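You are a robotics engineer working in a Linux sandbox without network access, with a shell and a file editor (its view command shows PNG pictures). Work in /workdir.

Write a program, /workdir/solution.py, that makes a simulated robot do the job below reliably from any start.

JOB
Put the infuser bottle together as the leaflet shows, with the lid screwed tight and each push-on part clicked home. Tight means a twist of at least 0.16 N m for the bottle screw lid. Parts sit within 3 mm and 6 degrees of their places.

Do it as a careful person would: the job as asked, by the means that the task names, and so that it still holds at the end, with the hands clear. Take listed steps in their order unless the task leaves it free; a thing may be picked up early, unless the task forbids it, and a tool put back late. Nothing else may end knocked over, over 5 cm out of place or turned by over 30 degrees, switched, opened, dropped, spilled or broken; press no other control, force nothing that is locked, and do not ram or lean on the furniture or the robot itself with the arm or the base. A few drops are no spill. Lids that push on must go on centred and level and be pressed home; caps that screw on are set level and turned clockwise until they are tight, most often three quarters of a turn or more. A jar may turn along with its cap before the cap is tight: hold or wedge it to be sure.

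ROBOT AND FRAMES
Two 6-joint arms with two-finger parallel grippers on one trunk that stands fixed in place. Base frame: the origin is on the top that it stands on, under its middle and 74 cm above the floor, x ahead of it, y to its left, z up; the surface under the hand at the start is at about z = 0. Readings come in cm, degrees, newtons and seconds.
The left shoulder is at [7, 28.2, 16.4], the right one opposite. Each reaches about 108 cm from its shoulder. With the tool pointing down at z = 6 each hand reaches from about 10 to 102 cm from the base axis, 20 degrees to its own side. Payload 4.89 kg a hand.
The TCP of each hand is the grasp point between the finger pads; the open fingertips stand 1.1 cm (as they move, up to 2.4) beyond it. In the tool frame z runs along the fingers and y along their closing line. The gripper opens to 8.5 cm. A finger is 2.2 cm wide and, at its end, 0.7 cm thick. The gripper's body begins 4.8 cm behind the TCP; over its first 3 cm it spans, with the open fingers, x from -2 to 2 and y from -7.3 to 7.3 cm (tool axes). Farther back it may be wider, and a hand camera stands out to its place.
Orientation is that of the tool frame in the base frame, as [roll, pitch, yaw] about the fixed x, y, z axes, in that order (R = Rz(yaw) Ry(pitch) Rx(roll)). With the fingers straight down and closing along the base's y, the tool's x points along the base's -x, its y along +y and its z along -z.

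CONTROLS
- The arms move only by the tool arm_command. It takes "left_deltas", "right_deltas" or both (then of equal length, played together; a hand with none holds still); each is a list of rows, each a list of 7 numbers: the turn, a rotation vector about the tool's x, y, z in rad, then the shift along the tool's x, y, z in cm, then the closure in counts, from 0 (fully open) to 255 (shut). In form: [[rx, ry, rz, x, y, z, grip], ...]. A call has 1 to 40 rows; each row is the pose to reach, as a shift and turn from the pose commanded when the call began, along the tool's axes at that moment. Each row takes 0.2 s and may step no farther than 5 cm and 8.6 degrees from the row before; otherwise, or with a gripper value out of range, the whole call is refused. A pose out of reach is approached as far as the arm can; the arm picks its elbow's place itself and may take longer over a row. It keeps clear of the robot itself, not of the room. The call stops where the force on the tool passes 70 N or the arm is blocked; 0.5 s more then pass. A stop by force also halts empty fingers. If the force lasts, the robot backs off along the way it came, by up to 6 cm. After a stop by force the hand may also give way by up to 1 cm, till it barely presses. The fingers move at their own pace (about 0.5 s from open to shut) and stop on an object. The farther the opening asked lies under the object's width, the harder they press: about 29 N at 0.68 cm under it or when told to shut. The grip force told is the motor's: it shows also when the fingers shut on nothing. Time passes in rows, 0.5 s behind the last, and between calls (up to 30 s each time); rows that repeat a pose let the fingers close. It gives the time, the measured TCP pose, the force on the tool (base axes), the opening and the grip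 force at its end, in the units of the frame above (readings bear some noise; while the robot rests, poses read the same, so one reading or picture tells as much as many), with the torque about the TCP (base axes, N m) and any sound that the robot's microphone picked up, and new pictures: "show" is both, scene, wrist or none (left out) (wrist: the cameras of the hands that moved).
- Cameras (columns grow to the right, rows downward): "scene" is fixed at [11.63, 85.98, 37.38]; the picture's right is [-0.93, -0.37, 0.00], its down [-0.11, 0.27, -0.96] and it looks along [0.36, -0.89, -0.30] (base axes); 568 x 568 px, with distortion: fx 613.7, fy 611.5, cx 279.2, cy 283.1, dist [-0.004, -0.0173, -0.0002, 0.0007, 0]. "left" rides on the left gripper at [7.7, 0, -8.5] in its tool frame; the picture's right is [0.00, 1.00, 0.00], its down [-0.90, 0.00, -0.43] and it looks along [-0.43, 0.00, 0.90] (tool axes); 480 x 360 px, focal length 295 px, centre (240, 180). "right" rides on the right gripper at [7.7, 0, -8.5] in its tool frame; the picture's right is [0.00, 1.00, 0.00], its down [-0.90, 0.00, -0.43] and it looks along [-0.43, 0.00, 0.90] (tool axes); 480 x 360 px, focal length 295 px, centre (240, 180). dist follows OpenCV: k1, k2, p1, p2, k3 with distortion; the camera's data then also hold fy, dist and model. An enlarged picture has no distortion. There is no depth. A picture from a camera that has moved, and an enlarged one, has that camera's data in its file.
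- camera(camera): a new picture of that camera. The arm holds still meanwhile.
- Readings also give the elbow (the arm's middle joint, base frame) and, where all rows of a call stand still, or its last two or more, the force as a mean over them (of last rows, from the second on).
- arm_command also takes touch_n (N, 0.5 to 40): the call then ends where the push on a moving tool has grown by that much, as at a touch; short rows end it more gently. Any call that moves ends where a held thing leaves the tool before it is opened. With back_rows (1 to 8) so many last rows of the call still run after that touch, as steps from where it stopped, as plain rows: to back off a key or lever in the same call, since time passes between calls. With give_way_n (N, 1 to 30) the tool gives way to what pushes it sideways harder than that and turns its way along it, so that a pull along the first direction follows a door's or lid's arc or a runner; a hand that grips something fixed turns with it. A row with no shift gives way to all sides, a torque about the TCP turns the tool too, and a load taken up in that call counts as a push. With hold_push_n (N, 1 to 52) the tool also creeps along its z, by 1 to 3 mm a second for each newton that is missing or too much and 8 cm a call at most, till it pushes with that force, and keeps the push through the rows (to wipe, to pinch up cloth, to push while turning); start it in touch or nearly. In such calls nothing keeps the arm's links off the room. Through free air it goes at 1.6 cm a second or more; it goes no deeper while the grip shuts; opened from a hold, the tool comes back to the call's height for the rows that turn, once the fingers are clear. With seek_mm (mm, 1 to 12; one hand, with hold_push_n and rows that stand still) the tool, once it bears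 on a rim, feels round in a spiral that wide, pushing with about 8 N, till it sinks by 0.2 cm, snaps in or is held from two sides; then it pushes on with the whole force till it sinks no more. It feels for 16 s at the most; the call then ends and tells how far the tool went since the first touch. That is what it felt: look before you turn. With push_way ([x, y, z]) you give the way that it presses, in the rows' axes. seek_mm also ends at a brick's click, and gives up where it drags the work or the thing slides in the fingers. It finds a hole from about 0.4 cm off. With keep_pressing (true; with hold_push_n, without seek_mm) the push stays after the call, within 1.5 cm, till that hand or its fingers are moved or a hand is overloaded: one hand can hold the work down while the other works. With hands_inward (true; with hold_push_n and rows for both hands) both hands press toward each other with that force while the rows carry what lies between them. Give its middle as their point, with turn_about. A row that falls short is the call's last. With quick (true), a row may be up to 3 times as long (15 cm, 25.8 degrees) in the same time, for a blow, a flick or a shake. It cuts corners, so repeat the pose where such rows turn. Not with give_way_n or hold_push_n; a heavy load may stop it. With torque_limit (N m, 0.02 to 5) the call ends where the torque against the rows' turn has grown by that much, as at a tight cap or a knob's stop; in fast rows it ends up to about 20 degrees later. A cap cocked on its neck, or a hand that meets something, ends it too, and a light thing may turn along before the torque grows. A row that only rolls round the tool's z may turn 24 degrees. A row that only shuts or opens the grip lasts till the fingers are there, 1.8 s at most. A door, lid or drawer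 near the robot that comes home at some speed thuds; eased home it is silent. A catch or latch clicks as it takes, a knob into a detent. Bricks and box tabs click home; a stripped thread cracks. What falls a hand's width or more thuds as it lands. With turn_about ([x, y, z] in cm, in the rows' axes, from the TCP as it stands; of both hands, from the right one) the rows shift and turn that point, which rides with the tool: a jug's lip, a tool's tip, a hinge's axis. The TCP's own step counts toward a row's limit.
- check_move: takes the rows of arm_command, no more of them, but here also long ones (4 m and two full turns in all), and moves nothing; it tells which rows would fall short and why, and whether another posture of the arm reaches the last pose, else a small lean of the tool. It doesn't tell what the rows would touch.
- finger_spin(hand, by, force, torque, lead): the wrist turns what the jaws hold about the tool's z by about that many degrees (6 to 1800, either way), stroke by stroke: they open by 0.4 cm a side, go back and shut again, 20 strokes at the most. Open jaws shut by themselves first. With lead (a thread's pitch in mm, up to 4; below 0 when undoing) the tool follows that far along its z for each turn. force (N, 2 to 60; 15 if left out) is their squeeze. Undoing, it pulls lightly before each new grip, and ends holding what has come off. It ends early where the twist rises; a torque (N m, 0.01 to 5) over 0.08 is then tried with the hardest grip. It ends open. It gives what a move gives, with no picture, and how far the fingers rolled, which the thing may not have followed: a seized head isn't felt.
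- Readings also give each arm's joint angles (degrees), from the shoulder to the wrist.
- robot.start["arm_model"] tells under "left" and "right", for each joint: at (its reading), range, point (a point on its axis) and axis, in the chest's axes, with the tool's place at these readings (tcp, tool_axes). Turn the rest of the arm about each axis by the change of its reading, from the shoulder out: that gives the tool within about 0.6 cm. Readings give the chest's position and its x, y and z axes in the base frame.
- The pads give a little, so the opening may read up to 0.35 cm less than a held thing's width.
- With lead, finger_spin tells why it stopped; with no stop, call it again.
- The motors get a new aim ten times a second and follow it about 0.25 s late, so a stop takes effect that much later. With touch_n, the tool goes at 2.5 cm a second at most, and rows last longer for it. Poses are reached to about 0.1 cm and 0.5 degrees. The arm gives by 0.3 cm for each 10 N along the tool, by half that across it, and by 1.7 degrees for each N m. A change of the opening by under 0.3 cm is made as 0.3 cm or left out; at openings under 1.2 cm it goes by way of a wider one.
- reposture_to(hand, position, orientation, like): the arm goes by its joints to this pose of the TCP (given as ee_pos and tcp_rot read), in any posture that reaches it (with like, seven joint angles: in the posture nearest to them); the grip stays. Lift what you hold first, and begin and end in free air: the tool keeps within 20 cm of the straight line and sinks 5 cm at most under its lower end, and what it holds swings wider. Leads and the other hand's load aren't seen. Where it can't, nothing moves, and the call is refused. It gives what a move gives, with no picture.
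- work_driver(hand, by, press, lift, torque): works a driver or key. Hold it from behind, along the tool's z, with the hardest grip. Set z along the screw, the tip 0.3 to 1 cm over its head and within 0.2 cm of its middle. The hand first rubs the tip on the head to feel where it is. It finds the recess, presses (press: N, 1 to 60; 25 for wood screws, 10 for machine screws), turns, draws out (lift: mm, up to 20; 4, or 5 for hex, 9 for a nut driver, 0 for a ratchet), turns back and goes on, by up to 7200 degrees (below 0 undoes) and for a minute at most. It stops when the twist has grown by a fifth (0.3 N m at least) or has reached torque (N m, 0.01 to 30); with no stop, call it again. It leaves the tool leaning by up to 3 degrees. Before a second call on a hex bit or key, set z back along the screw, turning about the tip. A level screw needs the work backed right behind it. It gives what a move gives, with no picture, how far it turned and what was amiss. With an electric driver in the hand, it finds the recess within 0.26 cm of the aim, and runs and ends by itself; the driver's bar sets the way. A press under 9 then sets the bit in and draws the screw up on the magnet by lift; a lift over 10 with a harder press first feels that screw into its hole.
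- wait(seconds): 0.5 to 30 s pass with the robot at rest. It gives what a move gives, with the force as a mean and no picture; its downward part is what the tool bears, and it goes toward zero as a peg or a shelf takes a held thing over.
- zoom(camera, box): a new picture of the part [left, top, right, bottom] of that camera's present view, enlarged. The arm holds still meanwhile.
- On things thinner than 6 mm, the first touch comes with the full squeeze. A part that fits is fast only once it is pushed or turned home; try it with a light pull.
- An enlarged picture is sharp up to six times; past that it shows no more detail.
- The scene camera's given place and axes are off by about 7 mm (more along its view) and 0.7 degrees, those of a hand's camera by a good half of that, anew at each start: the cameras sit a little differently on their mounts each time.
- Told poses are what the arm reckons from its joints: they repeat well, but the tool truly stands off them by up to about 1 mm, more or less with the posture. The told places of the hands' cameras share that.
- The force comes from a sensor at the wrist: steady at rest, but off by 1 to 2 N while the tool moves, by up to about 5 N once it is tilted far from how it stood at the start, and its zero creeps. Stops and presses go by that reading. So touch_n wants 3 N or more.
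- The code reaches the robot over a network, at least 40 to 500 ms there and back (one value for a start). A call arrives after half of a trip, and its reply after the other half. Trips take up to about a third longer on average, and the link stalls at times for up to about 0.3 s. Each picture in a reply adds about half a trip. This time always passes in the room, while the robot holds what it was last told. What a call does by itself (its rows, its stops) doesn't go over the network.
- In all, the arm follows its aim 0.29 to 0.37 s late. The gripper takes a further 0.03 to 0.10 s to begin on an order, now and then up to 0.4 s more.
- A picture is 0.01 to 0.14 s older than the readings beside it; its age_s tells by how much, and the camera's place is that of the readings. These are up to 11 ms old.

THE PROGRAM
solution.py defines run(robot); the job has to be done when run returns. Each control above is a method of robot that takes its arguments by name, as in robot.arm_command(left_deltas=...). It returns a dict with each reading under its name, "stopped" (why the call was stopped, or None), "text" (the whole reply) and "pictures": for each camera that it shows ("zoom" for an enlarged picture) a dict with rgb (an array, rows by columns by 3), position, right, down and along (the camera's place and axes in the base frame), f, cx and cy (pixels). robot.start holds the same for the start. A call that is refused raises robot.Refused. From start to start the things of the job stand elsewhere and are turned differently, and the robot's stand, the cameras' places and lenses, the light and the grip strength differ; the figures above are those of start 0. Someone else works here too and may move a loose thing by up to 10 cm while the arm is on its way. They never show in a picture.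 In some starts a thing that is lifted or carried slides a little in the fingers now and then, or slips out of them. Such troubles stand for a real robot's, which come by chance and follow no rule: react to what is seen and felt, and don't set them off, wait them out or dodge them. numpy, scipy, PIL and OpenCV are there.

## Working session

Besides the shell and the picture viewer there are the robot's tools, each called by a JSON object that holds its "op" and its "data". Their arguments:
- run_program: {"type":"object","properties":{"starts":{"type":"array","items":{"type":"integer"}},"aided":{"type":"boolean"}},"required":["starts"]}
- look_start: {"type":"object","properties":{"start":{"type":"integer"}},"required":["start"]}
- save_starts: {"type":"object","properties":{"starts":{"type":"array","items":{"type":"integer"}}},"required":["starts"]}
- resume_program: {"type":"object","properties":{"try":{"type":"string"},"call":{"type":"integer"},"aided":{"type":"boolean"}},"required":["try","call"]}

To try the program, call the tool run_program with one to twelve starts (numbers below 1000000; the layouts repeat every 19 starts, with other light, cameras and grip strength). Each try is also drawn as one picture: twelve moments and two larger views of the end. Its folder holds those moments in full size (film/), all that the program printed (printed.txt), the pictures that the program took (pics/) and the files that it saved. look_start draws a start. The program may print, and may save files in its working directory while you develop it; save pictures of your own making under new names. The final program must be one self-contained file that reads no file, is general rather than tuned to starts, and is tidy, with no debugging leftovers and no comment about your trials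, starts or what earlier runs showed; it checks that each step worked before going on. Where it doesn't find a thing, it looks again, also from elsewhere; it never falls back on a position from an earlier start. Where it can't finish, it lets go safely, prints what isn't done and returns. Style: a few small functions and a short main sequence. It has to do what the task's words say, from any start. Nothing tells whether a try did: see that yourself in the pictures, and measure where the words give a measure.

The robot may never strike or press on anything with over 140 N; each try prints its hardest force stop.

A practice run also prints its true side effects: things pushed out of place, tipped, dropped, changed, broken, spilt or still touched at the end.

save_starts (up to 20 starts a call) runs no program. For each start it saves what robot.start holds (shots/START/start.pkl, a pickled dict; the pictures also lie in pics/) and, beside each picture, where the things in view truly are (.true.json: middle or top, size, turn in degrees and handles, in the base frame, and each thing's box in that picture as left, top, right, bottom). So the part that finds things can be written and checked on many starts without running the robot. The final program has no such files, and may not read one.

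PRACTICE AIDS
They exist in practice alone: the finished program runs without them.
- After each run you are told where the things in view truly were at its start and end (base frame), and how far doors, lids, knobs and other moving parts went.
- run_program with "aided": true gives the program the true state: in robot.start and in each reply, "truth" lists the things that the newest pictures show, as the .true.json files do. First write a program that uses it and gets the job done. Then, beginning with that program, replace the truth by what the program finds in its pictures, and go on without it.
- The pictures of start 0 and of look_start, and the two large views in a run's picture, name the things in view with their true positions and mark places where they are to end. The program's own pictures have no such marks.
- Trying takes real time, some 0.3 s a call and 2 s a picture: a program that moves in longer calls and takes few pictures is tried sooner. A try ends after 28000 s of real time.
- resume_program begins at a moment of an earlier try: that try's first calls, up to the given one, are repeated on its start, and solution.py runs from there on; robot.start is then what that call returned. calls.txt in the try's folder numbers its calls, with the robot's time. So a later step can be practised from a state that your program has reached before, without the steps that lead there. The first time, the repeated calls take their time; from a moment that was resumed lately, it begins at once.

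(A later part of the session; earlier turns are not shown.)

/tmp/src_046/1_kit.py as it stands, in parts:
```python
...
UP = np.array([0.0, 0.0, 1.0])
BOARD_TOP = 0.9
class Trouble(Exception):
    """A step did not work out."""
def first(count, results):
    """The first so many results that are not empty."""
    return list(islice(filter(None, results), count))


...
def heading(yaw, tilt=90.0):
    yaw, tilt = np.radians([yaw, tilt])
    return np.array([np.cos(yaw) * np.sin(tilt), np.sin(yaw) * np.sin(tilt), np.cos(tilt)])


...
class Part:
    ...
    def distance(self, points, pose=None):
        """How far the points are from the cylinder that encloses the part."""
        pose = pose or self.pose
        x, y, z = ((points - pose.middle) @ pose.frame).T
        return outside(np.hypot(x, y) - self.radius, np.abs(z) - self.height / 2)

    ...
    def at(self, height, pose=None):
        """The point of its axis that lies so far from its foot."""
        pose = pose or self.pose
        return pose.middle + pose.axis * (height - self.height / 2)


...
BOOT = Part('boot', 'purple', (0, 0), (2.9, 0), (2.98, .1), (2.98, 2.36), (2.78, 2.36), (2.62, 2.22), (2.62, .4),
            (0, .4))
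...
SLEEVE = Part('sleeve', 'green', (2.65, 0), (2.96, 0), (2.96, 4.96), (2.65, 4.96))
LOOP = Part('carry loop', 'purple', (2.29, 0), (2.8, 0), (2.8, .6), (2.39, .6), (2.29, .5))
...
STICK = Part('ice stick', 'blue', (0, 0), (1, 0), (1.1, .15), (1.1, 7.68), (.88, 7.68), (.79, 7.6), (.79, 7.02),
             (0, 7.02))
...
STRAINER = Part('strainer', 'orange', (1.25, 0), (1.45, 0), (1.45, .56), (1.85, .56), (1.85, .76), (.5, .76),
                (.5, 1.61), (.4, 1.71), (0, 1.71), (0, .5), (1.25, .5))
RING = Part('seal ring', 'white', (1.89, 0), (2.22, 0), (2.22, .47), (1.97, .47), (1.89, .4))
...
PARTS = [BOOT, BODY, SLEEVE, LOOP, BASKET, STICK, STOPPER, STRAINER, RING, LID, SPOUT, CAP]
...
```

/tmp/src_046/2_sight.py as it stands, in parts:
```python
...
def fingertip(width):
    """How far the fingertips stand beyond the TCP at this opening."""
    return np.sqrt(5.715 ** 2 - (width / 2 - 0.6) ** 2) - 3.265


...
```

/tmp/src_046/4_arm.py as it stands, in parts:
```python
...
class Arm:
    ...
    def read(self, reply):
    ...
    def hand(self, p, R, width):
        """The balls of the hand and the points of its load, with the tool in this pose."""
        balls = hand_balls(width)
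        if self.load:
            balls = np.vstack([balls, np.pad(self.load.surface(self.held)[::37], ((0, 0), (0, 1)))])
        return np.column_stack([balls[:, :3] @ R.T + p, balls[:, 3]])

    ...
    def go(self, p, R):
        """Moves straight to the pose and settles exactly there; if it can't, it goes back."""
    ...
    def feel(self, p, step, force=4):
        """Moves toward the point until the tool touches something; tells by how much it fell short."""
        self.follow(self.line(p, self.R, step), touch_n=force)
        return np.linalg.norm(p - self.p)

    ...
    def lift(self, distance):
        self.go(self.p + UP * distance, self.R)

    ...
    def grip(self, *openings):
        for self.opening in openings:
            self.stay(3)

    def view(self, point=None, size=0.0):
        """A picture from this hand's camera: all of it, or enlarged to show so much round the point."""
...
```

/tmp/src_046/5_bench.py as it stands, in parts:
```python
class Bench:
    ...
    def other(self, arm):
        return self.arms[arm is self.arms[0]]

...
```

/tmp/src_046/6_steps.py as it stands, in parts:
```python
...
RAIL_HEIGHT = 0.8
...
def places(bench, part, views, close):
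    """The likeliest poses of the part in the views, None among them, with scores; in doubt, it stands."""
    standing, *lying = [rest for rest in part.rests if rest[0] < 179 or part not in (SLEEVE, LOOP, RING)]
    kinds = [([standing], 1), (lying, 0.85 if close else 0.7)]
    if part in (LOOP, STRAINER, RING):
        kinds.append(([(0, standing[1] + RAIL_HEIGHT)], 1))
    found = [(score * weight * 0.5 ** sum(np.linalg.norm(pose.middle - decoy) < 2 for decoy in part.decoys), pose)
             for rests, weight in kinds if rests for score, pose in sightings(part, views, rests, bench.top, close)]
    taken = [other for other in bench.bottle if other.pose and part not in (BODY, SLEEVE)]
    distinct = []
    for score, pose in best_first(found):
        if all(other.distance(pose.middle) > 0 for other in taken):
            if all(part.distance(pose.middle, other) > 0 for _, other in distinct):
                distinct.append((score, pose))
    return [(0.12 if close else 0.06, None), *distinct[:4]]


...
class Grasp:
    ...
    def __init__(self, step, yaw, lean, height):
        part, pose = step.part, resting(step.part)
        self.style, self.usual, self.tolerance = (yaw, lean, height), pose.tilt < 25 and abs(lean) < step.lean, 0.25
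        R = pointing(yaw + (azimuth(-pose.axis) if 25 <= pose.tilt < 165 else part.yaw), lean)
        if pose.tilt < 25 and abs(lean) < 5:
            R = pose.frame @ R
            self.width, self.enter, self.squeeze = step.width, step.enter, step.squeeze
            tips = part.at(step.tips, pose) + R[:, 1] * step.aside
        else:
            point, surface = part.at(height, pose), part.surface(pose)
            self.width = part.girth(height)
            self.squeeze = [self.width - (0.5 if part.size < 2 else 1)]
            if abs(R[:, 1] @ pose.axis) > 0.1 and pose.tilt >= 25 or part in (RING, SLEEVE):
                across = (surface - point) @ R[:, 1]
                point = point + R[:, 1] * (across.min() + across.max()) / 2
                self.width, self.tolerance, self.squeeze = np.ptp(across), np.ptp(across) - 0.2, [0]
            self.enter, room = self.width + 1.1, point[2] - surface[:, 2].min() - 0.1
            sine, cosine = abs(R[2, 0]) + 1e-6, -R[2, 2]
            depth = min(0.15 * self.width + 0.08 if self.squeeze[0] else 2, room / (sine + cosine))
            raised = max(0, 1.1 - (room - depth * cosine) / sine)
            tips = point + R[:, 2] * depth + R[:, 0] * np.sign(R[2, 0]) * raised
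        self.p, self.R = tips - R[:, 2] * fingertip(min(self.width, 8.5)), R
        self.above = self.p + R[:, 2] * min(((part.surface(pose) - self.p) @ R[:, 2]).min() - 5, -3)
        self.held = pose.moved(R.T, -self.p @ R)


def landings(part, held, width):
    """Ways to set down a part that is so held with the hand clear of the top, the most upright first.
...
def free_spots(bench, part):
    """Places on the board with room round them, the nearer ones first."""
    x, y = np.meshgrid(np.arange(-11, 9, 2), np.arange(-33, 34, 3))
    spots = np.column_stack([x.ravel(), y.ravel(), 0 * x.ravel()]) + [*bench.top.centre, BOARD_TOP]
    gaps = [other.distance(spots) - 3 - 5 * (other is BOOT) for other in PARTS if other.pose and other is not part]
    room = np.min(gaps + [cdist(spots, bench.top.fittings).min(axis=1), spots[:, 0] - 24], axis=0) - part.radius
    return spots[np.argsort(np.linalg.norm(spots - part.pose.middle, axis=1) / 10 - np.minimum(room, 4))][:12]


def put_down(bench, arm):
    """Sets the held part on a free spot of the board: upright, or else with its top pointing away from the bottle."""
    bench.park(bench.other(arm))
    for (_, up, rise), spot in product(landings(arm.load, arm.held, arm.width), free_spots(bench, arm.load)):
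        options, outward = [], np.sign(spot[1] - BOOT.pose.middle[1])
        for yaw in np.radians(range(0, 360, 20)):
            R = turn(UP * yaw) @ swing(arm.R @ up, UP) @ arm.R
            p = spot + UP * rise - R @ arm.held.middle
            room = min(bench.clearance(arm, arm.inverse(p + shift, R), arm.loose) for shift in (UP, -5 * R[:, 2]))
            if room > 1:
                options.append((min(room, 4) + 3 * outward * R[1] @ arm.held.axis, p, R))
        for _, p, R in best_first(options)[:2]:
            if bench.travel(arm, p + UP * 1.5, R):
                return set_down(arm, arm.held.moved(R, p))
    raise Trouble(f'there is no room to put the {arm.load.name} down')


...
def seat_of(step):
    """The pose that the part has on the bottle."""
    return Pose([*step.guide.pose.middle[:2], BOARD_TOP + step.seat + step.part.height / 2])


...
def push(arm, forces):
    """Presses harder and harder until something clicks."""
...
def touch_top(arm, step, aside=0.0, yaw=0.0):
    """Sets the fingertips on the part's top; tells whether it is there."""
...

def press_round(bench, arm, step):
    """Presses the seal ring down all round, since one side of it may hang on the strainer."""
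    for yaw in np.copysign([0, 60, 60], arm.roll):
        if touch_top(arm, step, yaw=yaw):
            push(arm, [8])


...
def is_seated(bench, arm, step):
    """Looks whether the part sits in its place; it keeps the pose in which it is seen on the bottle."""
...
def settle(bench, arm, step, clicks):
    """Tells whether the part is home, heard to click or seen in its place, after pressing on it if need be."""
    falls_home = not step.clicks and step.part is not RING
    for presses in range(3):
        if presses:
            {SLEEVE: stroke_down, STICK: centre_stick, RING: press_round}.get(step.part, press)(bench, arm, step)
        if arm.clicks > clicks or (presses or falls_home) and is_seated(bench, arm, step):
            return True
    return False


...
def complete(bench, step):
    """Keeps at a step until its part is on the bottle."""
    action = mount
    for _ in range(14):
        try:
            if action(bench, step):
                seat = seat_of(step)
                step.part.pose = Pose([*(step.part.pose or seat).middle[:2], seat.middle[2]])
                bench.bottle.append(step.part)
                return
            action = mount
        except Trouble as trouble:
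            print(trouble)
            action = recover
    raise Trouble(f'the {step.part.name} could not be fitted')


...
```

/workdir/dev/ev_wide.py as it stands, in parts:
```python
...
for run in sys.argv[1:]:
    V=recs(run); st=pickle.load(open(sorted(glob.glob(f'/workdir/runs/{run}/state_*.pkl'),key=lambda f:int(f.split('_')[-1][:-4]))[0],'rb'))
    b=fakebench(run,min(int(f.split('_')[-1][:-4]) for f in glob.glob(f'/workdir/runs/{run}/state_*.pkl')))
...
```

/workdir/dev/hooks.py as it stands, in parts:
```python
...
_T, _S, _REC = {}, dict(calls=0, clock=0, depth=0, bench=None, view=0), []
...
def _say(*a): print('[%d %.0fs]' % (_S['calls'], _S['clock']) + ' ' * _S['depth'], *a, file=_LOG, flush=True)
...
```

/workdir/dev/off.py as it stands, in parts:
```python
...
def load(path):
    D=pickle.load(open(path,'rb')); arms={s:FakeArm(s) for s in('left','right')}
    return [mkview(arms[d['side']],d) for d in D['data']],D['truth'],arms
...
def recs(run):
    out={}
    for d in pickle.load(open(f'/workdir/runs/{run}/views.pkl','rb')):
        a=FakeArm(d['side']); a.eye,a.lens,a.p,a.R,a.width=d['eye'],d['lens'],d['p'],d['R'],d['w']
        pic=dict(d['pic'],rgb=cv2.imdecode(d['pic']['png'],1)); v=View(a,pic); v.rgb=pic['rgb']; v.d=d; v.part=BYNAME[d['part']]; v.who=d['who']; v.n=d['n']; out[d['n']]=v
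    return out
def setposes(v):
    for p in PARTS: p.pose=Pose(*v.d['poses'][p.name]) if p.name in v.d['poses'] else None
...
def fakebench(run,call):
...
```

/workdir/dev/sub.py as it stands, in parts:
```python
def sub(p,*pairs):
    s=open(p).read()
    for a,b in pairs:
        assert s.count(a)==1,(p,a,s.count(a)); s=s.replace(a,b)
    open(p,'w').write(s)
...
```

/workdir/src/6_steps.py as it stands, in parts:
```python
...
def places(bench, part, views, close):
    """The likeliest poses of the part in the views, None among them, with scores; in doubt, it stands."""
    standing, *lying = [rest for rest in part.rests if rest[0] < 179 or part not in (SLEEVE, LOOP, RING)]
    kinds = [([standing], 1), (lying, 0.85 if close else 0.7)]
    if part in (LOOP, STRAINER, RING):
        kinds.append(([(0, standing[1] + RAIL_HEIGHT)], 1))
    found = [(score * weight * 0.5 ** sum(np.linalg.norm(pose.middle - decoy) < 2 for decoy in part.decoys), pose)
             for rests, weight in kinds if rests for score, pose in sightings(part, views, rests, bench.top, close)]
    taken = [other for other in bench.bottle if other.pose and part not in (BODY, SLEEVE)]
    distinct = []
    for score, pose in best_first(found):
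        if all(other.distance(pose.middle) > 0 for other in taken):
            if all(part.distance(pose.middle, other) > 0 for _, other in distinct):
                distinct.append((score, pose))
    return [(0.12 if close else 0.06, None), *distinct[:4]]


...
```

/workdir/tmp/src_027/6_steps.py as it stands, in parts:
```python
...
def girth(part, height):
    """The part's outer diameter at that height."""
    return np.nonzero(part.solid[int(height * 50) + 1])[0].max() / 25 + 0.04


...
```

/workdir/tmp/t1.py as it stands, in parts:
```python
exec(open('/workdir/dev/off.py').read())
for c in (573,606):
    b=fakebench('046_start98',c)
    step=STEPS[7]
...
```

```bash
cd /workdir; grep -n "DROP" runs/046_start100/log.txt runs/046_start96/log.txt | cut -c1-150; grep -v "check:\|'grip': 8.5\|cand\|fit approach\|fit check_load" runs/046_start100/log.txt | awk '/DROP spout/{f=1} f' | cut -c1-190 | head -75
```

```text
runs/046_start100/log.txt:42:[120 204s]  WILL DROP ['carry loop', 'stopper', 'spout']
runs/046_start100/log.txt:96:[207 316s]   DROP carry loop at [27.41  8.63 20.92] row 6 of 12
runs/046_start100/log.txt:223:[429 624s]   DROP stopper at [31.55 -0.75 25.39] row 11 of 14
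runs/046_start100/log.txt:507:[913 1504s]   DROP spout at [ 29.89 -29.79  20.12] row 3 of 12
runs/046_start96/log.txt:76:[188 295s]  WILL DROP ['lid', 'strainer', 'ice stick']
runs/046_start96/log.txt:215:[404 592s]   DROP ice stick at [40.43 10.78 21.64] row 1 of 10
runs/046_start96/log.txt:310:[564 826s]   DROP strainer at [ 27.48 -13.    20.47] row 3 of 11
[913 1504s]   DROP spout at [ 29.89 -29.79  20.12] row 3 of 12
[913 1504s]  ! carry_over the spout slipped out of the fingers
[913 1504s] ! mount the spout slipped out of the fingers
[913 1504s] > recover spout
[943 1534s]  = seen spout [ 25.19 -37.58   2.15] tilt 47.6 err [-0.11  0.02  0.25] true tilt 105 az -147 true yaw -18.0 true [25.3, -37.6, 1.9]
[943 1534s]  > search spout
[949 1554s]   = identify spout [ 25.22 -37.65   1.85] tilt 102.4 err [-0.08 -0.05 -0.05] true tilt 105 az -142 true yaw -18.0 -> True
[958 1576s]   = identify spout [ 25.27 -37.61   1.92] tilt 104.9 err [-0.03 -0.01  0.02] true tilt 105 az -140 true yaw -18.0 -> True
[958 1576s]  > approach spout
[968 1606s]   = identify spout [ 25.24 -37.61   1.93] tilt 104.6 err [-0.06 -0.01  0.03] true tilt 105 az -140 true yaw -18.0 -> True
[972 1616s]   = plan_grasp spout [ 25.24 -37.61   1.93] tilt 104.6 err [-0.06 -0.01  0.03] true tilt 105 az -140 true yaw -18.0 -> ('right', (0, -25, 2.3), 'w 1.44')
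[978 1623s]  > pick spout right
[980 1627s]     r {'touch_n': 4} p [ 25.11 -37.75   3.69] tip 1.28 w 2.55 F [0.5, 0.3, 1.1] Mz -0.05 j6 -43.0  
[982 1630s]     r {'grip': 0.93, 'gf': 29.4} p [ 25.09 -37.74   3.69] tip 1.26 w 2.11 F [0.5, 0.6, 0.9] Mz -0.04 j6 -42.8  
[983 1632s]     r {'grip': 2.53, 'gf': 0.0} p [ 25.09 -37.74   3.69] tip 1.28 w 2.55 F [0.4, 0.6, 0.9] Mz -0.04 j6 -42.8  
[986 1636s]  ! pick the fingers missed the spout
[986 1636s] ! mount the fingers missed the spout
[986 1636s] > recover spout
[1018 1665s]  = seen spout [ 18.91 -42.64   2.24] tilt 0.1 err [-6.29 -5.04  0.34] true tilt 105 true [25.2, -37.6, 1.9]
[1018 1665s]  > search spout
[1024 1680s]   = identify spout [ 25.2  -37.63   1.88] tilt 102.5 err [-0.   -0.03 -0.02] true tilt 105 az -142 true yaw -18.0 -> True
[1034 1710s]   = identify spout [ 25.26 -37.65   1.98] tilt 104.9 err [ 0.06 -0.05  0.08] true tilt 105 az -140 true yaw -18.0 -> True
[1034 1710s]  > approach spout
[1044 1740s]   = identify spout [ 25.26 -37.66   1.98] tilt 104.8 err [ 0.06 -0.06  0.08] true tilt 105 az -140 true yaw -18.0 -> True
[1048 1750s]   = plan_grasp spout [ 25.26 -37.66   1.98] tilt 104.8 err [ 0.06 -0.06  0.08] true tilt 105 az -140 true yaw -18.0 -> ('right', (0, -25, 2.3), 'w 1.44')
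[1054 1758s]  > pick spout right
[1058 1764s]     r {'touch_n': 4} p [ 25.13 -37.72   3.66] tip 1.25 w 2.52 F [0.6, 0.2, 0.6] Mz -0.06 j6 -43.1  
[1062 1769s]     r {'grip': 0.93, 'gf': 29.6} p [ 25.07 -37.68   3.69] tip 1.26 w 2.11 F [0.6, 0.7, 1.7] Mz -0.05 j6 -43.0  
[1063 1771s]     r {'grip': 2.53, 'gf': 0.0} p [ 25.07 -37.68   3.69] tip 1.28 w 2.55 F [0.2, 0.8, 1.1] Mz -0.03 j6 -43.0  
[1066 1774s]  ! pick the fingers missed the spout
[1066 1774s] ! mount the fingers missed the spout
[1066 1774s] > recover spout
[1098 1804s]  = seen spout [ 18.91 -42.53   2.23] tilt 0.1 err [-6.29 -4.93  0.33] true tilt 105 true [25.2, -37.6, 1.9]
[1098 1804s]  > search spout
[1104 1828s]     r {} p [ 19.8  -45.61  33.02] tip 31.90 w 8.53 F [-0.3, 0.9, 0.4] Mz -0.04 j6 130.7 stopped in row 17 (right hand): the arm was blocked (arm nea 
[1104 1828s]  ! search the right arm was held up: stopped in row 17 (right hand): the arm was blocked (arm near the robot's body); the commanded pose is now the measured one
[1104 1828s] ! recover the right arm was held up: stopped in row 17 (right hand): the arm was blocked (arm near the robot's body); the commanded pose is now the measured one
[1104 1828s] > recover spout
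[1136 1862s]  = seen spout [ 25.14 -37.68   1.9 ] tilt 102.4 err [-0.06 -0.08 -0.  ] true tilt 105 az -142 true yaw -18.0 true [25.2, -37.6, 1.9]
[1136 1862s]  > search spout
[1142 1880s]   = identify spout [ 25.17 -37.66   1.9 ] tilt 102.0 err [-0.03 -0.06  0.  ] true tilt 105 az -143 true yaw -18.0 -> True
[1151 1900s]   = identify spout [ 25.2  -37.63   1.94] tilt 105.0 err [-0.   -0.03  0.04] true tilt 105 az -140 true yaw -18.0 -> True
[1151 1900s]  > approach spout
[1161 1931s]   = identify spout [ 25.2  -37.64   1.91] tilt 104.6 err [-0.   -0.04  0.01] true tilt 105 az -140 true yaw -18.0 -> True
[1165 1941s]   = plan_grasp spout [ 25.2  -37.64   1.91] tilt 104.6 err [-0.   -0.04  0.01] true tilt 105 az -140 true yaw -18.0 -> ('right', (0, -25, 2.3), 'w 1.44')
[1171 1947s]  > pick spout right
[1173 1951s]     r {'touch_n': 4} p [ 25.2  -37.74   3.76] tip 1.35 w 2.55 F [0.7, 0.6, 1.1] Mz -0.03 j6 -43.4  
[1175 1954s]     r {'grip': 0.93, 'gf': 29.9} p [ 25.08 -37.69   3.76] tip 1.33 w 2.18 F [1.5, 0.5, 1.3] Mz -0.09 j6 -43.1  
[1176 1956s]     r {'grip': 2.53, 'gf': 0.1} p [ 25.08 -37.69   3.76] tip 1.35 w 2.55 F [1.2, 0.4, 0.7] Mz -0.08 j6 -43.1  
[1179 1960s]  ! pick the fingers missed the spout
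[1179 1960s] ! mount the fingers missed the spout
[1179 1960s] > recover spout
[1211 1989s]  = seen spout [ 25.12 -37.65   1.99] tilt 101.0 err [-0.08 -0.05  0.09] true tilt 105 az -142 true yaw -18.0 true [25.2, -37.6, 1.9]
[1211 1989s]  > search spout
[1217 2007s]   = identify spout [ 25.14 -37.69   1.86] tilt 102.3 err [-0.06 -0.09 -0.04] true tilt 105 az -142 true yaw -18.0 -> True
[1226 2026s]   = identify spout [ 25.2  -37.64   1.94] tilt 104.7 err [-0.   -0.04  0.04] true tilt 105 az -141 true yaw -18.0 -> True
[1226 2026s]  > approach spout
[1236 2057s]   = identify spout [ 25.21 -37.66   2.01] tilt 104.9 err [ 0.01 -0.06  0.11] true tilt 105 az -140 true yaw -18.0 -> True
[1240 2066s]   = plan_grasp spout [ 25.21 -37.66   2.01] tilt 104.9 err [ 0.01 -0.06  0.11] true tilt 105 az -140 true yaw -18.0 -> ('right', (0, -25, 2.3), 'w 1.44')
[1246 2072s]  > pick spout right
[1250 2078s]     r {'touch_n': 4} p [ 25.08 -37.7    3.64] tip 1.23 w 2.48 F [0.4, 0.6, 0.5] Mz -0.04 j6 -43.0  
[1254 2083s]     r {'grip': 0.93, 'gf': 14.3} p [ 25.09 -37.8    3.67] tip 1.22 w 1.36 F [0.7, -0.5, 0.7] Mz -0.11 j6 -42.8  
[1257 2087s]  > put_down spout right
[1260 2090s]   = check_load spout [ 29.4  -35.72   4.59] tilt 103.6 err [-0.1  -0.12  0.99] true tilt 90 az -100 true yaw -10.0 -> 
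[1264 2095s]     r {'touch_n': 4} p [ 29.18 -36.96   3.56] tip 1.11 w 1.33 F [-0.7, 0.6, 1.7] Mz -0.06 j6 -73.7 stopped in row 4 (right hand): the force on the tool changed 
[1265 2097s]     r {'grip': 1.23, 'gf': 1.7} p [ 29.24 -36.99   3.54] tip 1.09 w 1.33 F [0.7, 1.0, 0.1] Mz -0.06 j6 -74.3  
[1266 2098s]     r {'grip': 1.63, 'gf': 0.0} p [ 29.24 -36.99   3.53] tip 1.08 w 1.6 F [0.2, 1.1, 0.6] Mz -0.05 j6 -74.3  
[1267 2100s]     r {'grip': 2.53, 'gf': 0.1} p [ 29.25 -36.98   3.53] tip 1.12 w 2.52 F [0.3, 1.1, 0.6] Mz -0.05 j6 -74.3  
[1270 2104s] = mount spout [ 29.24 -36.22   2.94] tilt 103.6 err [-0.26 -0.62 -0.66] true tilt 90 az -100 true yaw -10.0 -> False
[1270 2104s]  > approach spout
[1276 2116s]   = identify spout [ 29.34 -36.33   1.89] tilt 104.7 err [ 0.04 -0.03 -0.01] true tilt 105 az -99 true yaw 22.0 -> True
[1278 2116s]   = plan_grasp spout [ 29.34 -36.33   1.89] tilt 104.7 err [ 0.04 -0.03 -0.01] true tilt 105 az -99 true yaw 22.0 -> ('right', (180, -62, 2.3), 'w 1.44')
[1284 2127s]  > pick spout right
[1288 2133s]     r {'touch_n': 4} p [ 28.95 -38.97   3.24] tip 0.83 w 2.55 F [-1.7, -1.1, 4.2] Mz -0.17 j6 12.9  
[1292 2138s]     r {'grip': 0.93, 'gf': 17.2} p [ 28.86 -38.97   3.13] tip 0.68 w 1.33 F [-1.1, -0.6, 4.3] Mz -0.13 j6 13.2  
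```

```bash
cd /workdir; grep -v "check:\|'grip': 8.5\|cand\|fit check_load" runs/046_start96/log.txt | awk '/DROP strainer/{f=1} f' | cut -c1-190 | head -60
```

```text
[564 826s]   DROP strainer at [ 27.48 -13.    20.47] row 3 of 11
[564 826s]  ! carry_over the strainer slipped out of the fingers
[564 826s] ! mount the strainer slipped out of the fingers
[564 826s] > recover strainer
[596 858s]  = seen strainer [ 28.12 -12.63   2.61] tilt 1.3 err [-0.68  0.07  0.21] true tilt 32 true [28.8, -12.7, 2.4]
[596 858s]  = seen spout [9.75 8.08 1.14] tilt 102.3 err [ 0.05 -0.02  0.14] true tilt 103 az 148 true yaw -130.0 true [9.7, 8.1, 1.0]
[596 858s]  = seen cap [43.41 -1.1   1.69] tilt 71.8 err [-0.09  0.    0.09] true tilt 68 az 0 true yaw 113.0 true [43.5, -1.1, 1.6]
[596 858s]  > search strainer
[602 888s]   = identify strainer [ 28.83 -12.68   2.89] tilt 1.0 err [0.03 0.02 0.49] true tilt 32 -> True
[608 903s]   = identify strainer [ 28.55 -12.69   2.02] tilt 148.6 err [-0.25  0.01 -0.38] true tilt 32 az 179 true yaw -85.0 -> True
[608 903s]  > approach strainer
[614 915s]   = identify strainer [ 28.55 -12.68   2.05] tilt 148.6 err [-0.25  0.02 -0.35] true tilt 32 az 180 true yaw -85.0 -> True
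[616 915s]   = plan_grasp strainer [ 28.55 -12.68   2.05] tilt 148.6 err [-0.25  0.02 -0.35] true tilt 32 az 180 true yaw -85.0 -> ('right', (180, -54, 0.66), 'w 3.68')
[622 932s]   fit approach strainer [122, 123] score 0.29 moved [ 0.1   0.   -0.11] [ 28.65 -12.68   1.94] tilt 144.4 err [-0.15  0.02 -0.46] true tilt 32 az 179 true yaw -85.0
[622 932s]   fit approach strainer [122, 123] score 0.28 moved [ 0.06 -0.01 -0.49] [ 28.61 -12.69   1.56] tilt 143.8 err [-0.19  0.01 -0.84] true tilt 32 az -179 true yaw -85.0
[622 932s]   fit approach strainer [123] score 0.28 moved [ 0. -0. -0.] [ 28.65 -12.68   1.94] tilt 144.4 err [-0.15  0.02 -0.46] true tilt 32 az 179 true yaw -85.0
[622 932s]   fit approach strainer [122, 123] score 0.29 moved [ 0.    0.   -0.01] [ 28.65 -12.68   1.93] tilt 144.4 err [-0.15  0.02 -0.47] true tilt 32 az 179 true yaw -85.0
[622 932s]  > pick strainer right
[626 939s]     r {'touch_n': 4} p [ 27.57 -12.71   3.34] tip 1.19 w 4.84 F [-2.6, 1.4, -1.8] Mz -0.2 j6 -135.0  
[628 942s]     r {'grip': 2.67, 'gf': 34.7} p [ 27.53 -12.8    3.26] tip 0.98 w 4.0 F [-1.0, -7.6, -1.6] Mz 0.12 j6 -134.8  
[629 944s]     r {'grip': 4.77, 'gf': 0.1} p [ 27.51 -12.78   3.26] tip 1.09 w 4.76 F [-2.4, 0.8, -1.6] Mz -0.13 j6 -134.9  
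[632 948s]  ! pick the fingers missed the strainer
[632 948s] ! mount the fingers missed the strainer
[632 948s] > recover strainer
[665 987s]  = seen strainer [ 28.78 -12.83   2.22] tilt 2.5 err [-0.22  0.07 -0.08] true tilt 25 true [29.0, -12.9, 2.3]
[665 987s]  = seen spout [9.66 8.11 1.03] tilt 103.4 err [-0.04  0.01  0.03] true tilt 103 az 148 true yaw -130.0 true [9.7, 8.1, 1.0]
[665 987s]  = seen cap [43.37 -0.9   1.59] tilt 72.4 err [-0.13 -0.    0.09] true tilt 62 az -0 true yaw 115.0 true [43.5, -0.9, 1.5]
[665 987s]  > search strainer
[671 1014s]   = identify strainer [ 28.43 -12.76   1.94] tilt 0.5 err [-0.57  0.14 -0.36] true tilt 25 -> True
[677 1027s]   = identify strainer [ 28.84 -12.86   1.92] tilt 151.2 err [-0.16  0.04 -0.38] true tilt 25 az -180 true yaw -89.0 -> True
[677 1027s]  > approach strainer
[683 1045s]   = identify strainer [ 28.82 -12.86   1.92] tilt 154.9 err [-0.18  0.04 -0.38] true tilt 25 az 179 true yaw -89.0 -> True
[685 1045s]   = plan_grasp strainer [ 28.82 -12.86   1.92] tilt 154.9 err [-0.18  0.04 -0.38] true tilt 25 az 179 true yaw -89.0 -> ('right', (0, 45, 0.66), 'w 3.68')
[691 1058s]   fit approach strainer [138, 139] score 0.26 moved [0.08 0.19 0.11] [ 28.9  -12.68   2.03] tilt 159.2 err [-0.1   0.22 -0.27] true tilt 25 az -180 true yaw -89.0
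[691 1058s]   fit approach strainer [138, 139] score 0.26 moved [0.01 0.25 0.13] [ 28.83 -12.61   2.05] tilt 159.0 err [-0.17  0.29 -0.25] true tilt 25 az -179 true yaw -89.0
[691 1058s]   fit approach strainer [139] score 0.27 moved [-0.  0. -0.] [ 28.9  -12.67   2.03] tilt 159.1 err [-0.1   0.23 -0.27] true tilt 25 az -180 true yaw -89.0
[691 1058s]   fit approach strainer [138, 139] score 0.26 moved [0.   0.02 0.  ] [ 28.9  -12.66   2.03] tilt 159.2 err [-0.1   0.24 -0.27] true tilt 25 az -180 true yaw -89.0
[691 1058s]  > pick strainer right
[695 1064s]     r {'touch_n': 4} p [ 27.93 -12.66   3.55] tip 1.40 w 4.84 F [-2.7, 1.0, -1.3] Mz -0.15 j6 43.3  
[699 1070s]     r {'grip': 2.67, 'gf': 30.8} p [ 27.96 -12.56   3.55] tip 1.24 w 3.69 F [-1.9, 1.8, -1.5] Mz -0.11 j6 43.4  
[701 1072s]  > put_down strainer right
[701 1072s]  ! put_down there is no room to put the strainer down
[701 1072s] ! mount there is no room to put the strainer down
[701 1072s] > recover strainer
[701 1072s]  > put_down strainer right
[701 1072s]  ! put_down there is no room to put the strainer down
[701 1072s] ! recover there is no room to put the strainer down
[701 1072s] > recover strainer
[701 1072s]  > put_down strainer right
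[701 1072s]  ! put_down there is no room to put the strainer down
[701 1072s] ! recover there is no room to put the strainer down
[701 1072s] > recover strainer
[701 1072s]  > put_down strainer right
[701 1072s]  ! put_down there is no room to put the strainer down
[701 1072s] ! recover there is no room to put the strainer down
[701 1072s] > recover strainer
[701 1072s]  > put_down strainer right
[701 1072s]  ! put_down there is no room to put the strainer down
[701 1072s] ! recover there is no room to put the strainer down
[701 1072s] > recover strainer
```

```bash
cd /workdir; cat dev/sub.py; cat dev/build.py; cat > tmp/e1.py <<'E'
exec(open('/workdir/dev/sub.py').read())
sub('src/6_steps.py',
("""    gaps = [other.distance(spots) - 3 - 5 * (other is BOOT) for other in PARTS if other.pose and other is not part]
""","""    gaps = [other.distance(spots) - 3 - 5 * (other is BOOT) for other in PARTS if other.pose and other is not part]
    gaps += [np.linalg.norm((spots - arm.points[0])[:, :2], axis=1) - 25 for arm in bench.arms]
"""),
('''"""Places on the board with room round them, the nearer ones first."""''','''"""Places on the board with room round them and not too close to the robot, the nearer ones first."""'''),
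("""    for (_, up, rise), spot in product(landings(arm.load, arm.held, arm.width), free_spots(bench, arm.load)):
""","""    lowest = (arm.hand(arm.p, arm.R, arm.width) @ [0, 0, 1, -1]).min()
    ways = [*landings(arm.load, arm.held, arm.width), (None, arm.R[2], arm.load.pose.middle[2] - lowest + 0.1)]
    for (_, up, rise), spot in product(ways, free_spots(bench, arm.load)):
"""),
("""            self.width = part.girth(height)
""","""            self.width = part.girth(height)
            self.tolerance += 2 * part.radius - self.width
"""),
("for _ in range(14):","for _ in range(20):"),
("""        kinds.append(([(0, standing[1] + RAIL_HEIGHT)], 1))
""","""        kinds += [([(0, standing[1] + RAIL_HEIGHT)], 1), ([(25, standing[1] + 0.7 * RAIL_HEIGHT)] * close, 0.8)]
"""),
('''def press_round(bench, arm, step):
    """Presses the seal ring down all round, since one side of it may hang on the strainer."""
    for yaw in np.copysign([0, 60, 60], arm.roll):
        if touch_top(arm, step, yaw=yaw):
            push(arm, [8])
''','''def press_round(arm, step):
    """Presses the seal ring down all round; tells whether it was felt at its right height everywhere."""
    for yaw in np.copysign([0, 60, 60], arm.roll):
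        if touch_top(arm, step, yaw=yaw):
            push(arm, [8])
        proud = arm.p[2] - fingertip(arm.width) - RING.at(RING.height, seat_of(step))[2]
        if proud > 0.15:
            spread_ring(arm, step)
        if abs(proud - 0.05) > 0.2:
            return False
    return True


def spread_ring(arm, step):
    """Spreads the seal ring from within, so that a side that hangs on the strainer comes off its edge."""
    arm.lift(2.5)
    arm.grip(step.enter)
    end = np.array([*seat_of(step).middle[:2], BOARD_TOP + step.rim + fingertip(step.enter)])
    arm.go(end + 2 * UP, arm.R)
    arm.feel(end, 0.15)
    arm.grip(2.2, *step.release)
'''),
('''    """Tells whether the part is home, heard to click or seen in its place, after pressing on it if need be."""
    falls_home = not step.clicks and step.part is not RING
    for presses in range(3):
        if presses:
            {SLEEVE: stroke_down, STICK: centre_stick, RING: press_round}.get(step.part, press)(bench, arm, step)
        if arm.clicks > clicks or (presses or falls_home) and is_seated(bench, arm, step):
''','''    """Tells whether the part is home: heard to click, or felt or seen in its place, after pressing if need be."""
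    if step.part is RING:
        return any(press_round(arm, step) for _ in range(5))
    for presses in range(3):
        if presses:
            {SLEEVE: stroke_down, STICK: centre_stick}.get(step.part, press)(bench, arm, step)
        if arm.clicks > clicks or (presses or not step.clicks) and is_seated(bench, arm, step):
'''))
E
python tmp/e1.py; sed -i 's/if abs(proud - 0.05) > 0.2:/if not -0.3 < proud <= 0.15:/' src/6_steps.py; for r in runs/045_start*; do echo $r $(grep -m1 "> approach seal ring" $r/log.txt | cut -c1-12) $(grep -m1 "> lower seal ring" $r/log.txt | cut -c1-12); done
```

```text
def sub(p,*pairs):
    s=open(p).read()
    for a,b in pairs:
        assert s.count(a)==1,(p,a,s.count(a)); s=s.replace(a,b)
    open(p,'w').write(s)
def block(p,name,new):
    s=open(p).read(); i=s.index('\ndef '+name+'(')+1; j=s.index('\n\n\n',i) if '\n\n\n' in s[i:] else len(s.rstrip('\n'))
    open(p,'w').write(s[:i]+new.strip('\n')+s[j:])
"""python dev/build.py [final | RUNDIR CALL] [extra.py]"""
import sys,glob,pickle,os
src=''.join(open(f).read() for f in sorted(glob.glob('/workdir/src/*.py')))
args=[a for a in sys.argv[1:] if not a.endswith('.py')]; extra=[a for a in sys.argv[1:] if a.endswith('.py')]
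if args!=['final']:
    res=''
    if args:
        st=pickle.load(open(f'{args[0]}/state_{args[1]}.pkl','rb')); st['calls']=int(args[1]); res=pickle.dumps(st).hex()
    src+=f'\nRESUME={res!r}\n'+open('/workdir/dev/trace.txt').read()+open('/workdir/dev/hooks.py').read()+''.join(open(e).read() for e in extra)
compile(src,'solution.py','exec')
open('/workdir/solution.py','w').write(src); print(len(src.splitlines()),'lines')
runs/045_start84 [429 593s] [533 733s]
runs/045_start85 [507 646s] [534 671s]
runs/045_start86 [637 1062s] [705 1158s]
runs/045_start87 [451 735s] [482 774s]
runs/045_start88 [465 673s] [631 927s]
runs/045_start89 [454 620s] [486 652s]
runs/045_start90 [425 536s] [455 562s]
runs/045_start91 [419 584s] [449 613s]
runs/045_start92 [385 565s] [414 597s]
runs/045_start93 [416 583s] [443 610s]
runs/045_start94 [464 702s] [496 738s]
runs/045_start95 [683 1204s] [715 1249s]
```

```bash
cd /workdir; cat dev/trace.txt; cat > tmp/t4.py <<'E'
exec(open('/workdir/dev/off.py').read())
import itertools
for run,call in (('046_start96',None),('046_start106',None),('046_start98',None),('046_start100',None),('046_start97',None),('046_start101',None),('046_start104',None),('046_start105',None)):
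    R=recs(run); call=sorted(int(f.split('_')[-1][:-4]) for f in glob.glob(f'runs/{run}/state_*'))[-1]
    b=fakebench(run,call)
    vs=[v for v in R.values() if v.who=='sightings' and v.f>600]
    k=0
    for a,c in zip(vs,vs[1:]):
        if c.n!=a.n+1 or a.part is not c.part or a.part not in (LOOP,STRAINER,RING): continue
        setposes(a); b.bottle=PARTS[:PARTS.index(a.part)]
        for p in PARTS:
            if p.colour==a.part.colour and p not in b.bottle: p.pose=None
        t=time.time(); pl=places(b,a.part,[a,c],True); tr=c.d['truth'].get(a.part.name)
        print(run,a.n,a.part.name,tr and (tr['centre'],tr['tilt']),[(round(s,2),q.middle,round(q.tilt)) for s,q in pl[1:3]],round(time.time()-t,1))
        k+=1
        if k>3: break
E
python tmp/t4.py
```

```text
TRACE='search approach pick put_down carry_over lower press stroke_down centre_stick press_round hold_bottle screw_tight recover align_handle'
QUIET='identify plan_grasp is_seated mount check_load look_on_bottle'
046_start96 118 strainer ([28.8, -12.7, 2.4], 32) [(np.float64(0.42), array([ 28.76, -12.69,   2.36]), 31)] 0.9
046_start96 119 strainer ([28.8, -12.7, 2.4], 32) [(np.float64(0.41), array([ 28.76, -12.68,   2.37]), 31)] 0.6
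046_start96 120 strainer ([28.8, -12.7, 2.4], 32) [(np.float64(0.42), array([ 28.76, -12.68,   2.39]), 31), (np.float64(0.09), array([ 28.32, -12.42,   1.61]), 179)] 0.7
046_start96 134 strainer ([29.0, -12.9, 2.3], 25) [(np.float64(0.42), array([ 28.97, -12.86,   2.25]), 25)] 0.8
046_start106 69 carry loop ([29.1, 32.4, 2.0], 0) [(np.float64(0.4), array([28.96, 33.88,  1.98]), 0)] 0.5
046_start106 142 strainer ([37.8, -7.9, 2.6], 0) [(np.float64(0.37), array([37.74, -7.81,  2.59]), 0), (np.float64(0.08), array([37.94, -7.81,  1.7 ]), 152)] 1.0
046_start106 162 seal ring ([29.1, -8.3, 2.0], 0) [(np.float64(0.39), array([29.02, -8.22,  1.93]), 0)] 0.4
046_start98 100 strainer ([27.4, -22.9, 2.6], 0) [(np.float64(0.49), array([ 27.46, -22.95,   2.54]), 0)] 1.0
046_start98 126 seal ring ([30.1, -40.4, 1.2], 0) [(np.float64(0.33), array([ 30.15, -40.4 ,   1.14]), 0), (np.float64(0.09), array([ 30.15, -40.39,   1.62]), 22)] 0.6
046_start98 150 seal ring ([29.5, -43.1, 1.2], 0) [(np.float64(0.31), array([ 29.48, -43.13,   1.17]), 0)] 0.4
046_start100 50 carry loop ([25.8, 16.9, 1.6], 6) [(np.float64(0.41), array([25.71, 18.48,  1.71]), 6)] 0.6
046_start100 51 carry loop ([25.8, 16.9, 1.6], 6) [(np.float64(0.4), array([25.73, 18.48,  1.74]), 7)] 0.5
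046_start100 52 carry loop ([25.8, 16.9, 1.6], 6) [(np.float64(0.42), array([25.74, 18.48,  1.72]), 6)] 0.4
046_start97 60 carry loop ([24.0, 26.4, 1.2], 0) [(np.float64(0.39), array([24.2 , 27.84,  1.15]), 0), (np.float64(0.16), array([24.14, 27.84,  1.56]), 10)] 0.5
046_start97 117 strainer ([27.5, -7.5, 2.6], 0) [(np.float64(0.34), array([27.55, -7.46,  2.58]), 0)] 1.0
046_start101 88 strainer ([32.7, -7.9, 2.6], 0) [(np.float64(0.39), array([32.65, -7.9 ,  2.56]), 0)] 1.0
046_start104 64 carry loop ([19.7, 32.3, 2.0], 0) [(np.float64(0.34), array([19.87, 33.85,  1.9 ]), 2), (np.float64(0.18), array([19.83, 34.03,  1.58]), 15)] 0.4
046_start104 111 strainer ([27.7, 1.1, 1.8], 0) [(np.float64(0.15), array([27.8 ,  1.07,  1.77]), 2), (np.float64(0.03), array([27.57,  0.71,  2.88]), 30)] 0.7
046_start105 45 carry loop ([26.3, 8.2, 1.2], 0) [(np.float64(0.42), array([26.2 ,  9.7 ,  1.14]), 0)] 0.5
```

```bash
cd /workdir; sed -i "s/press_round hold_bottle/press_round spread_ring hold_bottle/" dev/trace.txt; cat > tmp/x_ring.py <<'E'


import os as _os
_OFF = 0.2 * heading(int.from_bytes(_os.urandom(2), 'big') % 360)
_sinks0, _complete1, _press0 = sinks_in, complete, press_round
def sinks_in(arm, step, target, R, tolerance):
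    _say('OFFSET', _OFF); return _sinks0(arm, step, target + _OFF, R, tolerance)
def press_round(arm, step):
    arm.view(); t = _T.get('seal ring'); _say('RING', t and (t['centre'], t['tilt']))
    return _press0(arm, step)
def complete(bench, step):
    _complete1(bench, step); bench.arms[1].view(); bench.arms[0].view(); t = _T.get('seal ring'); _say('RING end', t and (t['centre'], t['tilt']))
    raise RuntimeError('done')
E
python dev/build.py runs/045_start92 385 tmp/x_ring.py
```

```text
1731 lines
```

{"op": "resume_program", "data": {"try": "045_start92", "call": 385, "aided": true}}

```text
start 92: the program ran to its end; ended at 673 s after 72 calls; force stops 0; side effects: none; picture: runs/047_start92/film.png
truly, at the start (base frame, cm): grip sleeve middle [32.0, 6.5, 3.4], turned -166.0 degrees; carry loop middle [29.0, 17.2, 2.0], turned -90.0 degrees; infuser basket middle [32.5, 25.6, 5.8], turned 162.0 degrees; ice stick middle [47.0, -21.8, 4.8], turned 49.0 degrees; seal ring middle [29.0, -23.0, 2.0], turned -90.0 degrees; bottle body middle [46.0, 10.0, 8.4], turned -90.0 degrees; ice stick stopper middle [40.6, -48.5, 1.9], turned -151.0 degrees; strainer middle [37.5, -23.0, 2.6], turned -90.0 degrees; bottle screw lid middle [44.4, -32.8, 3.3], turned -72.0 degrees; drinking spout middle [19.6, -22.5, 1.4], turned 73.0 degrees; spout cap middle [47.5, -4.9, 2.1], turned -50.0 degrees; bottle leaflet middle [64.8, -12.6, 13.3], turned -90.0 degrees; purple stock tumbler middle [68.0, -57.5, 4.5], turned 90.0 degrees; red stock tumbler middle [67.5, -66.0, 4.5], turned 90.0 degrees; bottle work board middle [37.5, -11.0, 1.1], turned -90.0 degrees; bottle boot middle [33.5, -11.0, 2.1], turned -90.0 degrees
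truly, at the end (base frame, cm): grip sleeve middle [33.6, -11.0, 5.8], turned -176.0 degrees; carry loop middle [33.7, -12.5, 14.4], turned -89.0 degrees; infuser basket middle [33.7, -11.0, 12.7], turned 108.0 degrees; ice stick middle [33.9, -10.9, 12.1], turned 67.0 degrees; seal ring middle [33.7, -10.9, 16.9], turned -73.0 degrees; bottle body middle [33.6, -11.0, 8.8], turned -121.0 degrees; ice stick stopper middle [33.9, -10.9, 16.4], turned -95.0 degrees; strainer middle [33.7, -11.0, 17.9], turned -75.0 degrees; bottle screw lid middle [44.4, -32.8, 3.3], turned -72.0 degrees; drinking spout middle [19.6, -22.5, 1.4], turned 73.0 degrees; spout cap middle [47.5, -4.9, 2.1], turned -50.0 degrees; bottle boot middle [33.6, -11.0, 2.1], turned -90.0 degrees; bottle work board middle [37.5, -11.0, 1.1], turned -90.0 degrees; blue stock tumbler middle [58.5, 42.5, 4.5], turned 90.0 degrees; bottle leaflet middle [64.8, -12.6, 13.3], turned -90.0 degrees; green stock tumbler middle [67.0, 44.0, 4.5], turned 90.0 degrees
EXC RuntimeError('done')
```

```bash
cd /workdir; cat > tmp/rl.sh <<'E'
awk '/> lower seal/{f=1} f' $1/log.txt | grep -v "touch_n\|'grip': 4.0" | cut -c1-150
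E
sh tmp/rl.sh runs/047_start92
```

```text
[417 601s]  > lower seal ring right
[417 601s]   OFFSET [-0.01 -0.2   0.  ]
[425 614s]    r {'grip': 1.3, 'gf': 0.0} p [ 33.7  -11.12  20.32] tip 17.87 w 1.25 F [0.8, 0.4, 0.3] Mz 0.01 j6 -0.7  
[426 614s]  RING ([33.7, -11.0, 16.9], 0)
[426 614s]  > press_round seal ring right
[434 630s]     r {'hold_push_n': 8} p [ 33.72 -10.91  19.25] tip 16.98 w 4.08 F [0.2, 0.3, 7.7] Mz 0.02 j6 -0.8  
[443 649s]     r {'hold_push_n': 8} p [ 33.74 -11.    19.26] tip 16.99 w 4.08 F [0.6, 0.3, 8.4] Mz -0.01 j6 59.4  
[452 668s]     r {'hold_push_n': 8} p [ 33.73 -11.01  19.26] tip 16.99 w 4.08 F [0.0, 0.3, 7.7] Mz 0.02 j6 119.6  
[455 672s] = mount seal ring [ 33.72 -11.11  17.96] tilt 0.4 err [ 0.02 -0.11  1.06] true tilt 0 -> True
[457 672s] RING end ([33.7, -10.9, 16.9], 0)
[457 672s] Traceback (most recent call last):
  File "solution.py", line 1715, in run
    try: _run0(r)
         ~~~~~^^^
  File "solution.py", line 1584, in run
    complete(bench, step)
    ~~~~~~~~^^^^^^^^^^^^^
  File "solution.py", line 1731, in complete
    raise RuntimeError('done')
RuntimeError: done

[457 672s] END cpu 3
```

{"op": "resume_program", "data": {"try": "045_start92", "call": 385, "aided": true}}

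```text
start 92: the program ran to its end; ended at 660 s after 63 calls; force stops 0; side effects: none; picture: runs/048_start92/film.png
truly, at the start (base frame, cm): grip sleeve middle [32.0, 6.5, 3.4], turned -166.0 degrees; carry loop middle [29.0, 17.2, 2.0], turned -90.0 degrees; infuser basket middle [32.5, 25.6, 5.8], turned 162.0 degrees; ice stick middle [47.0, -21.8, 4.8], turned 49.0 degrees; seal ring middle [29.0, -23.0, 2.0], turned -90.0 degrees; bottle body middle [46.0, 10.0, 8.4], turned -90.0 degrees; ice stick stopper middle [40.6, -48.5, 1.9], turned -151.0 degrees; strainer middle [37.5, -23.0, 2.6], turned -90.0 degrees; bottle screw lid middle [44.4, -32.8, 3.3], turned -72.0 degrees; drinking spout middle [19.6, -22.5, 1.4], turned 73.0 degrees; spout cap middle [47.5, -4.9, 2.1], turned -50.0 degrees; bottle leaflet middle [64.8, -12.6, 13.3], turned -90.0 degrees; purple stock tumbler middle [68.0, -57.5, 4.5], turned 90.0 degrees; red stock tumbler middle [67.5, -66.0, 4.5], turned 90.0 degrees; bottle work board middle [37.5, -11.0, 1.1], turned -90.0 degrees; bottle boot middle [33.5, -11.0, 2.1], turned -90.0 degrees
truly, at the end (base frame, cm): grip sleeve middle [33.6, -11.0, 5.8], turned -176.0 degrees; carry loop middle [33.7, -12.5, 14.4], turned -89.0 degrees; infuser basket middle [33.7, -11.0, 12.7], turned 107.0 degrees; ice stick middle [33.9, -11.0, 12.1], turned 66.0 degrees; seal ring middle [33.7, -11.0, 16.9], turned -73.0 degrees; bottle body middle [33.6, -10.9, 8.8], turned -120.0 degrees; ice stick stopper middle [33.9, -11.0, 16.4], turned -95.0 degrees; strainer middle [33.7, -11.0, 17.9], turned -74.0 degrees; bottle screw lid middle [44.4, -32.8, 3.3], turned -72.0 degrees; drinking spout middle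 [19.6, -22.5, 1.4], turned 73.0 degrees; spout cap middle [47.5, -4.9, 2.1], turned -50.0 degrees; bottle boot middle [33.6, -10.9, 2.1], turned -90.0 degrees; bottle work board middle [37.5, -11.0, 1.1], turned -90.0 degrees; blue stock tumbler middle [58.5, 42.5, 4.5], turned 90.0 degrees; bottle leaflet middle [64.8, -12.6, 13.3], turned -90.0 degrees; green stock tumbler middle [67.0, 44.0, 4.5], turned 90.0 degrees
EXC RuntimeError('done')
```

```bash
cd /workdir; sh tmp/rl.sh runs/048_start92
```

```text
[413 595s]  > lower seal ring right
[413 595s]   OFFSET [-0.17 -0.1   0.  ]
[419 606s]    r {'grip': 1.3, 'gf': 0.0} p [ 33.54 -11.1   20.23] tip 17.78 w 1.25 F [0.7, 0.6, 2.3] Mz 0.01 j6 -1.2  
[420 606s]  RING ([33.7, -11.1, 17.6], 19)
[420 606s]  > press_round seal ring right
[427 620s]     r {'hold_push_n': 8} p [ 33.78 -10.97  19.25] tip 16.99 w 4.12 F [0.6, 0.6, 7.7] Mz 0.01 j6 -1.5  
[434 637s]     r {'hold_push_n': 8} p [ 33.78 -10.95  19.25] tip 16.99 w 4.12 F [0.9, 0.2, 8.5] Mz 0.01 j6 58.8  
[443 655s]     r {'hold_push_n': 8} p [ 33.75 -10.91  19.24] tip 16.97 w 4.08 F [0.9, 0.0, 7.4] Mz 0.01 j6 118.5  
[446 659s] = mount seal ring [ 33.54 -11.09  17.86] tilt 0.2 err [-0.16  0.01  0.26] true tilt 19 -> True
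[448 659s] RING end ([33.7, -11.0, 16.9], 0)
[448 659s] Traceback (most recent call last):
  File "solution.py", line 1715, in run
    try: _run0(r)
         ~~~~~^^^
  File "solution.py", line 1584, in run
    complete(bench, step)
    ~~~~~~~~^^^^^^^^^^^^^
  File "solution.py", line 1731, in complete
    raise RuntimeError('done')
RuntimeError: done

[448 659s] END cpu 2
```

```bash
cd /workdir; ls runs/045_start92 | grep -v state_; cat > tmp/x_ring.py <<'E'


import os as _os
_OFF = 0.27 * heading(int.from_bytes(_os.urandom(2), 'big') % 360)
_sinks0, _complete1, _press0 = sinks_in, complete, press_round
def sinks_in(arm, step, target, R, tolerance):
    _say('OFFSET', _OFF); return _sinks0(arm, step, target + _OFF, R, tolerance)
def _ring(arm, tag):
    arm.view(); t = _T.get('seal ring'); _say('RING', tag, t and (t['centre'], t['tilt']))
def press_round(arm, step):
    _ring(arm, 'before')
    if 'spread' not in _S:
        _S['spread'] = 1; spread_ring(arm, step); _ring(arm, 'after spread')
    return _press0(arm, step)
def complete(bench, step):
    _complete1(bench, step); _ring(bench.arms[1], 'end')
    raise Trouble('done')
def withdraw(bench): pass
E
python dev/build.py runs/045_start92 385 tmp/x_ring.py
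```

```text
calls.txt
film
film.png
log.txt
pics
printed.txt
solution.py
views.pkl
1736 lines
```

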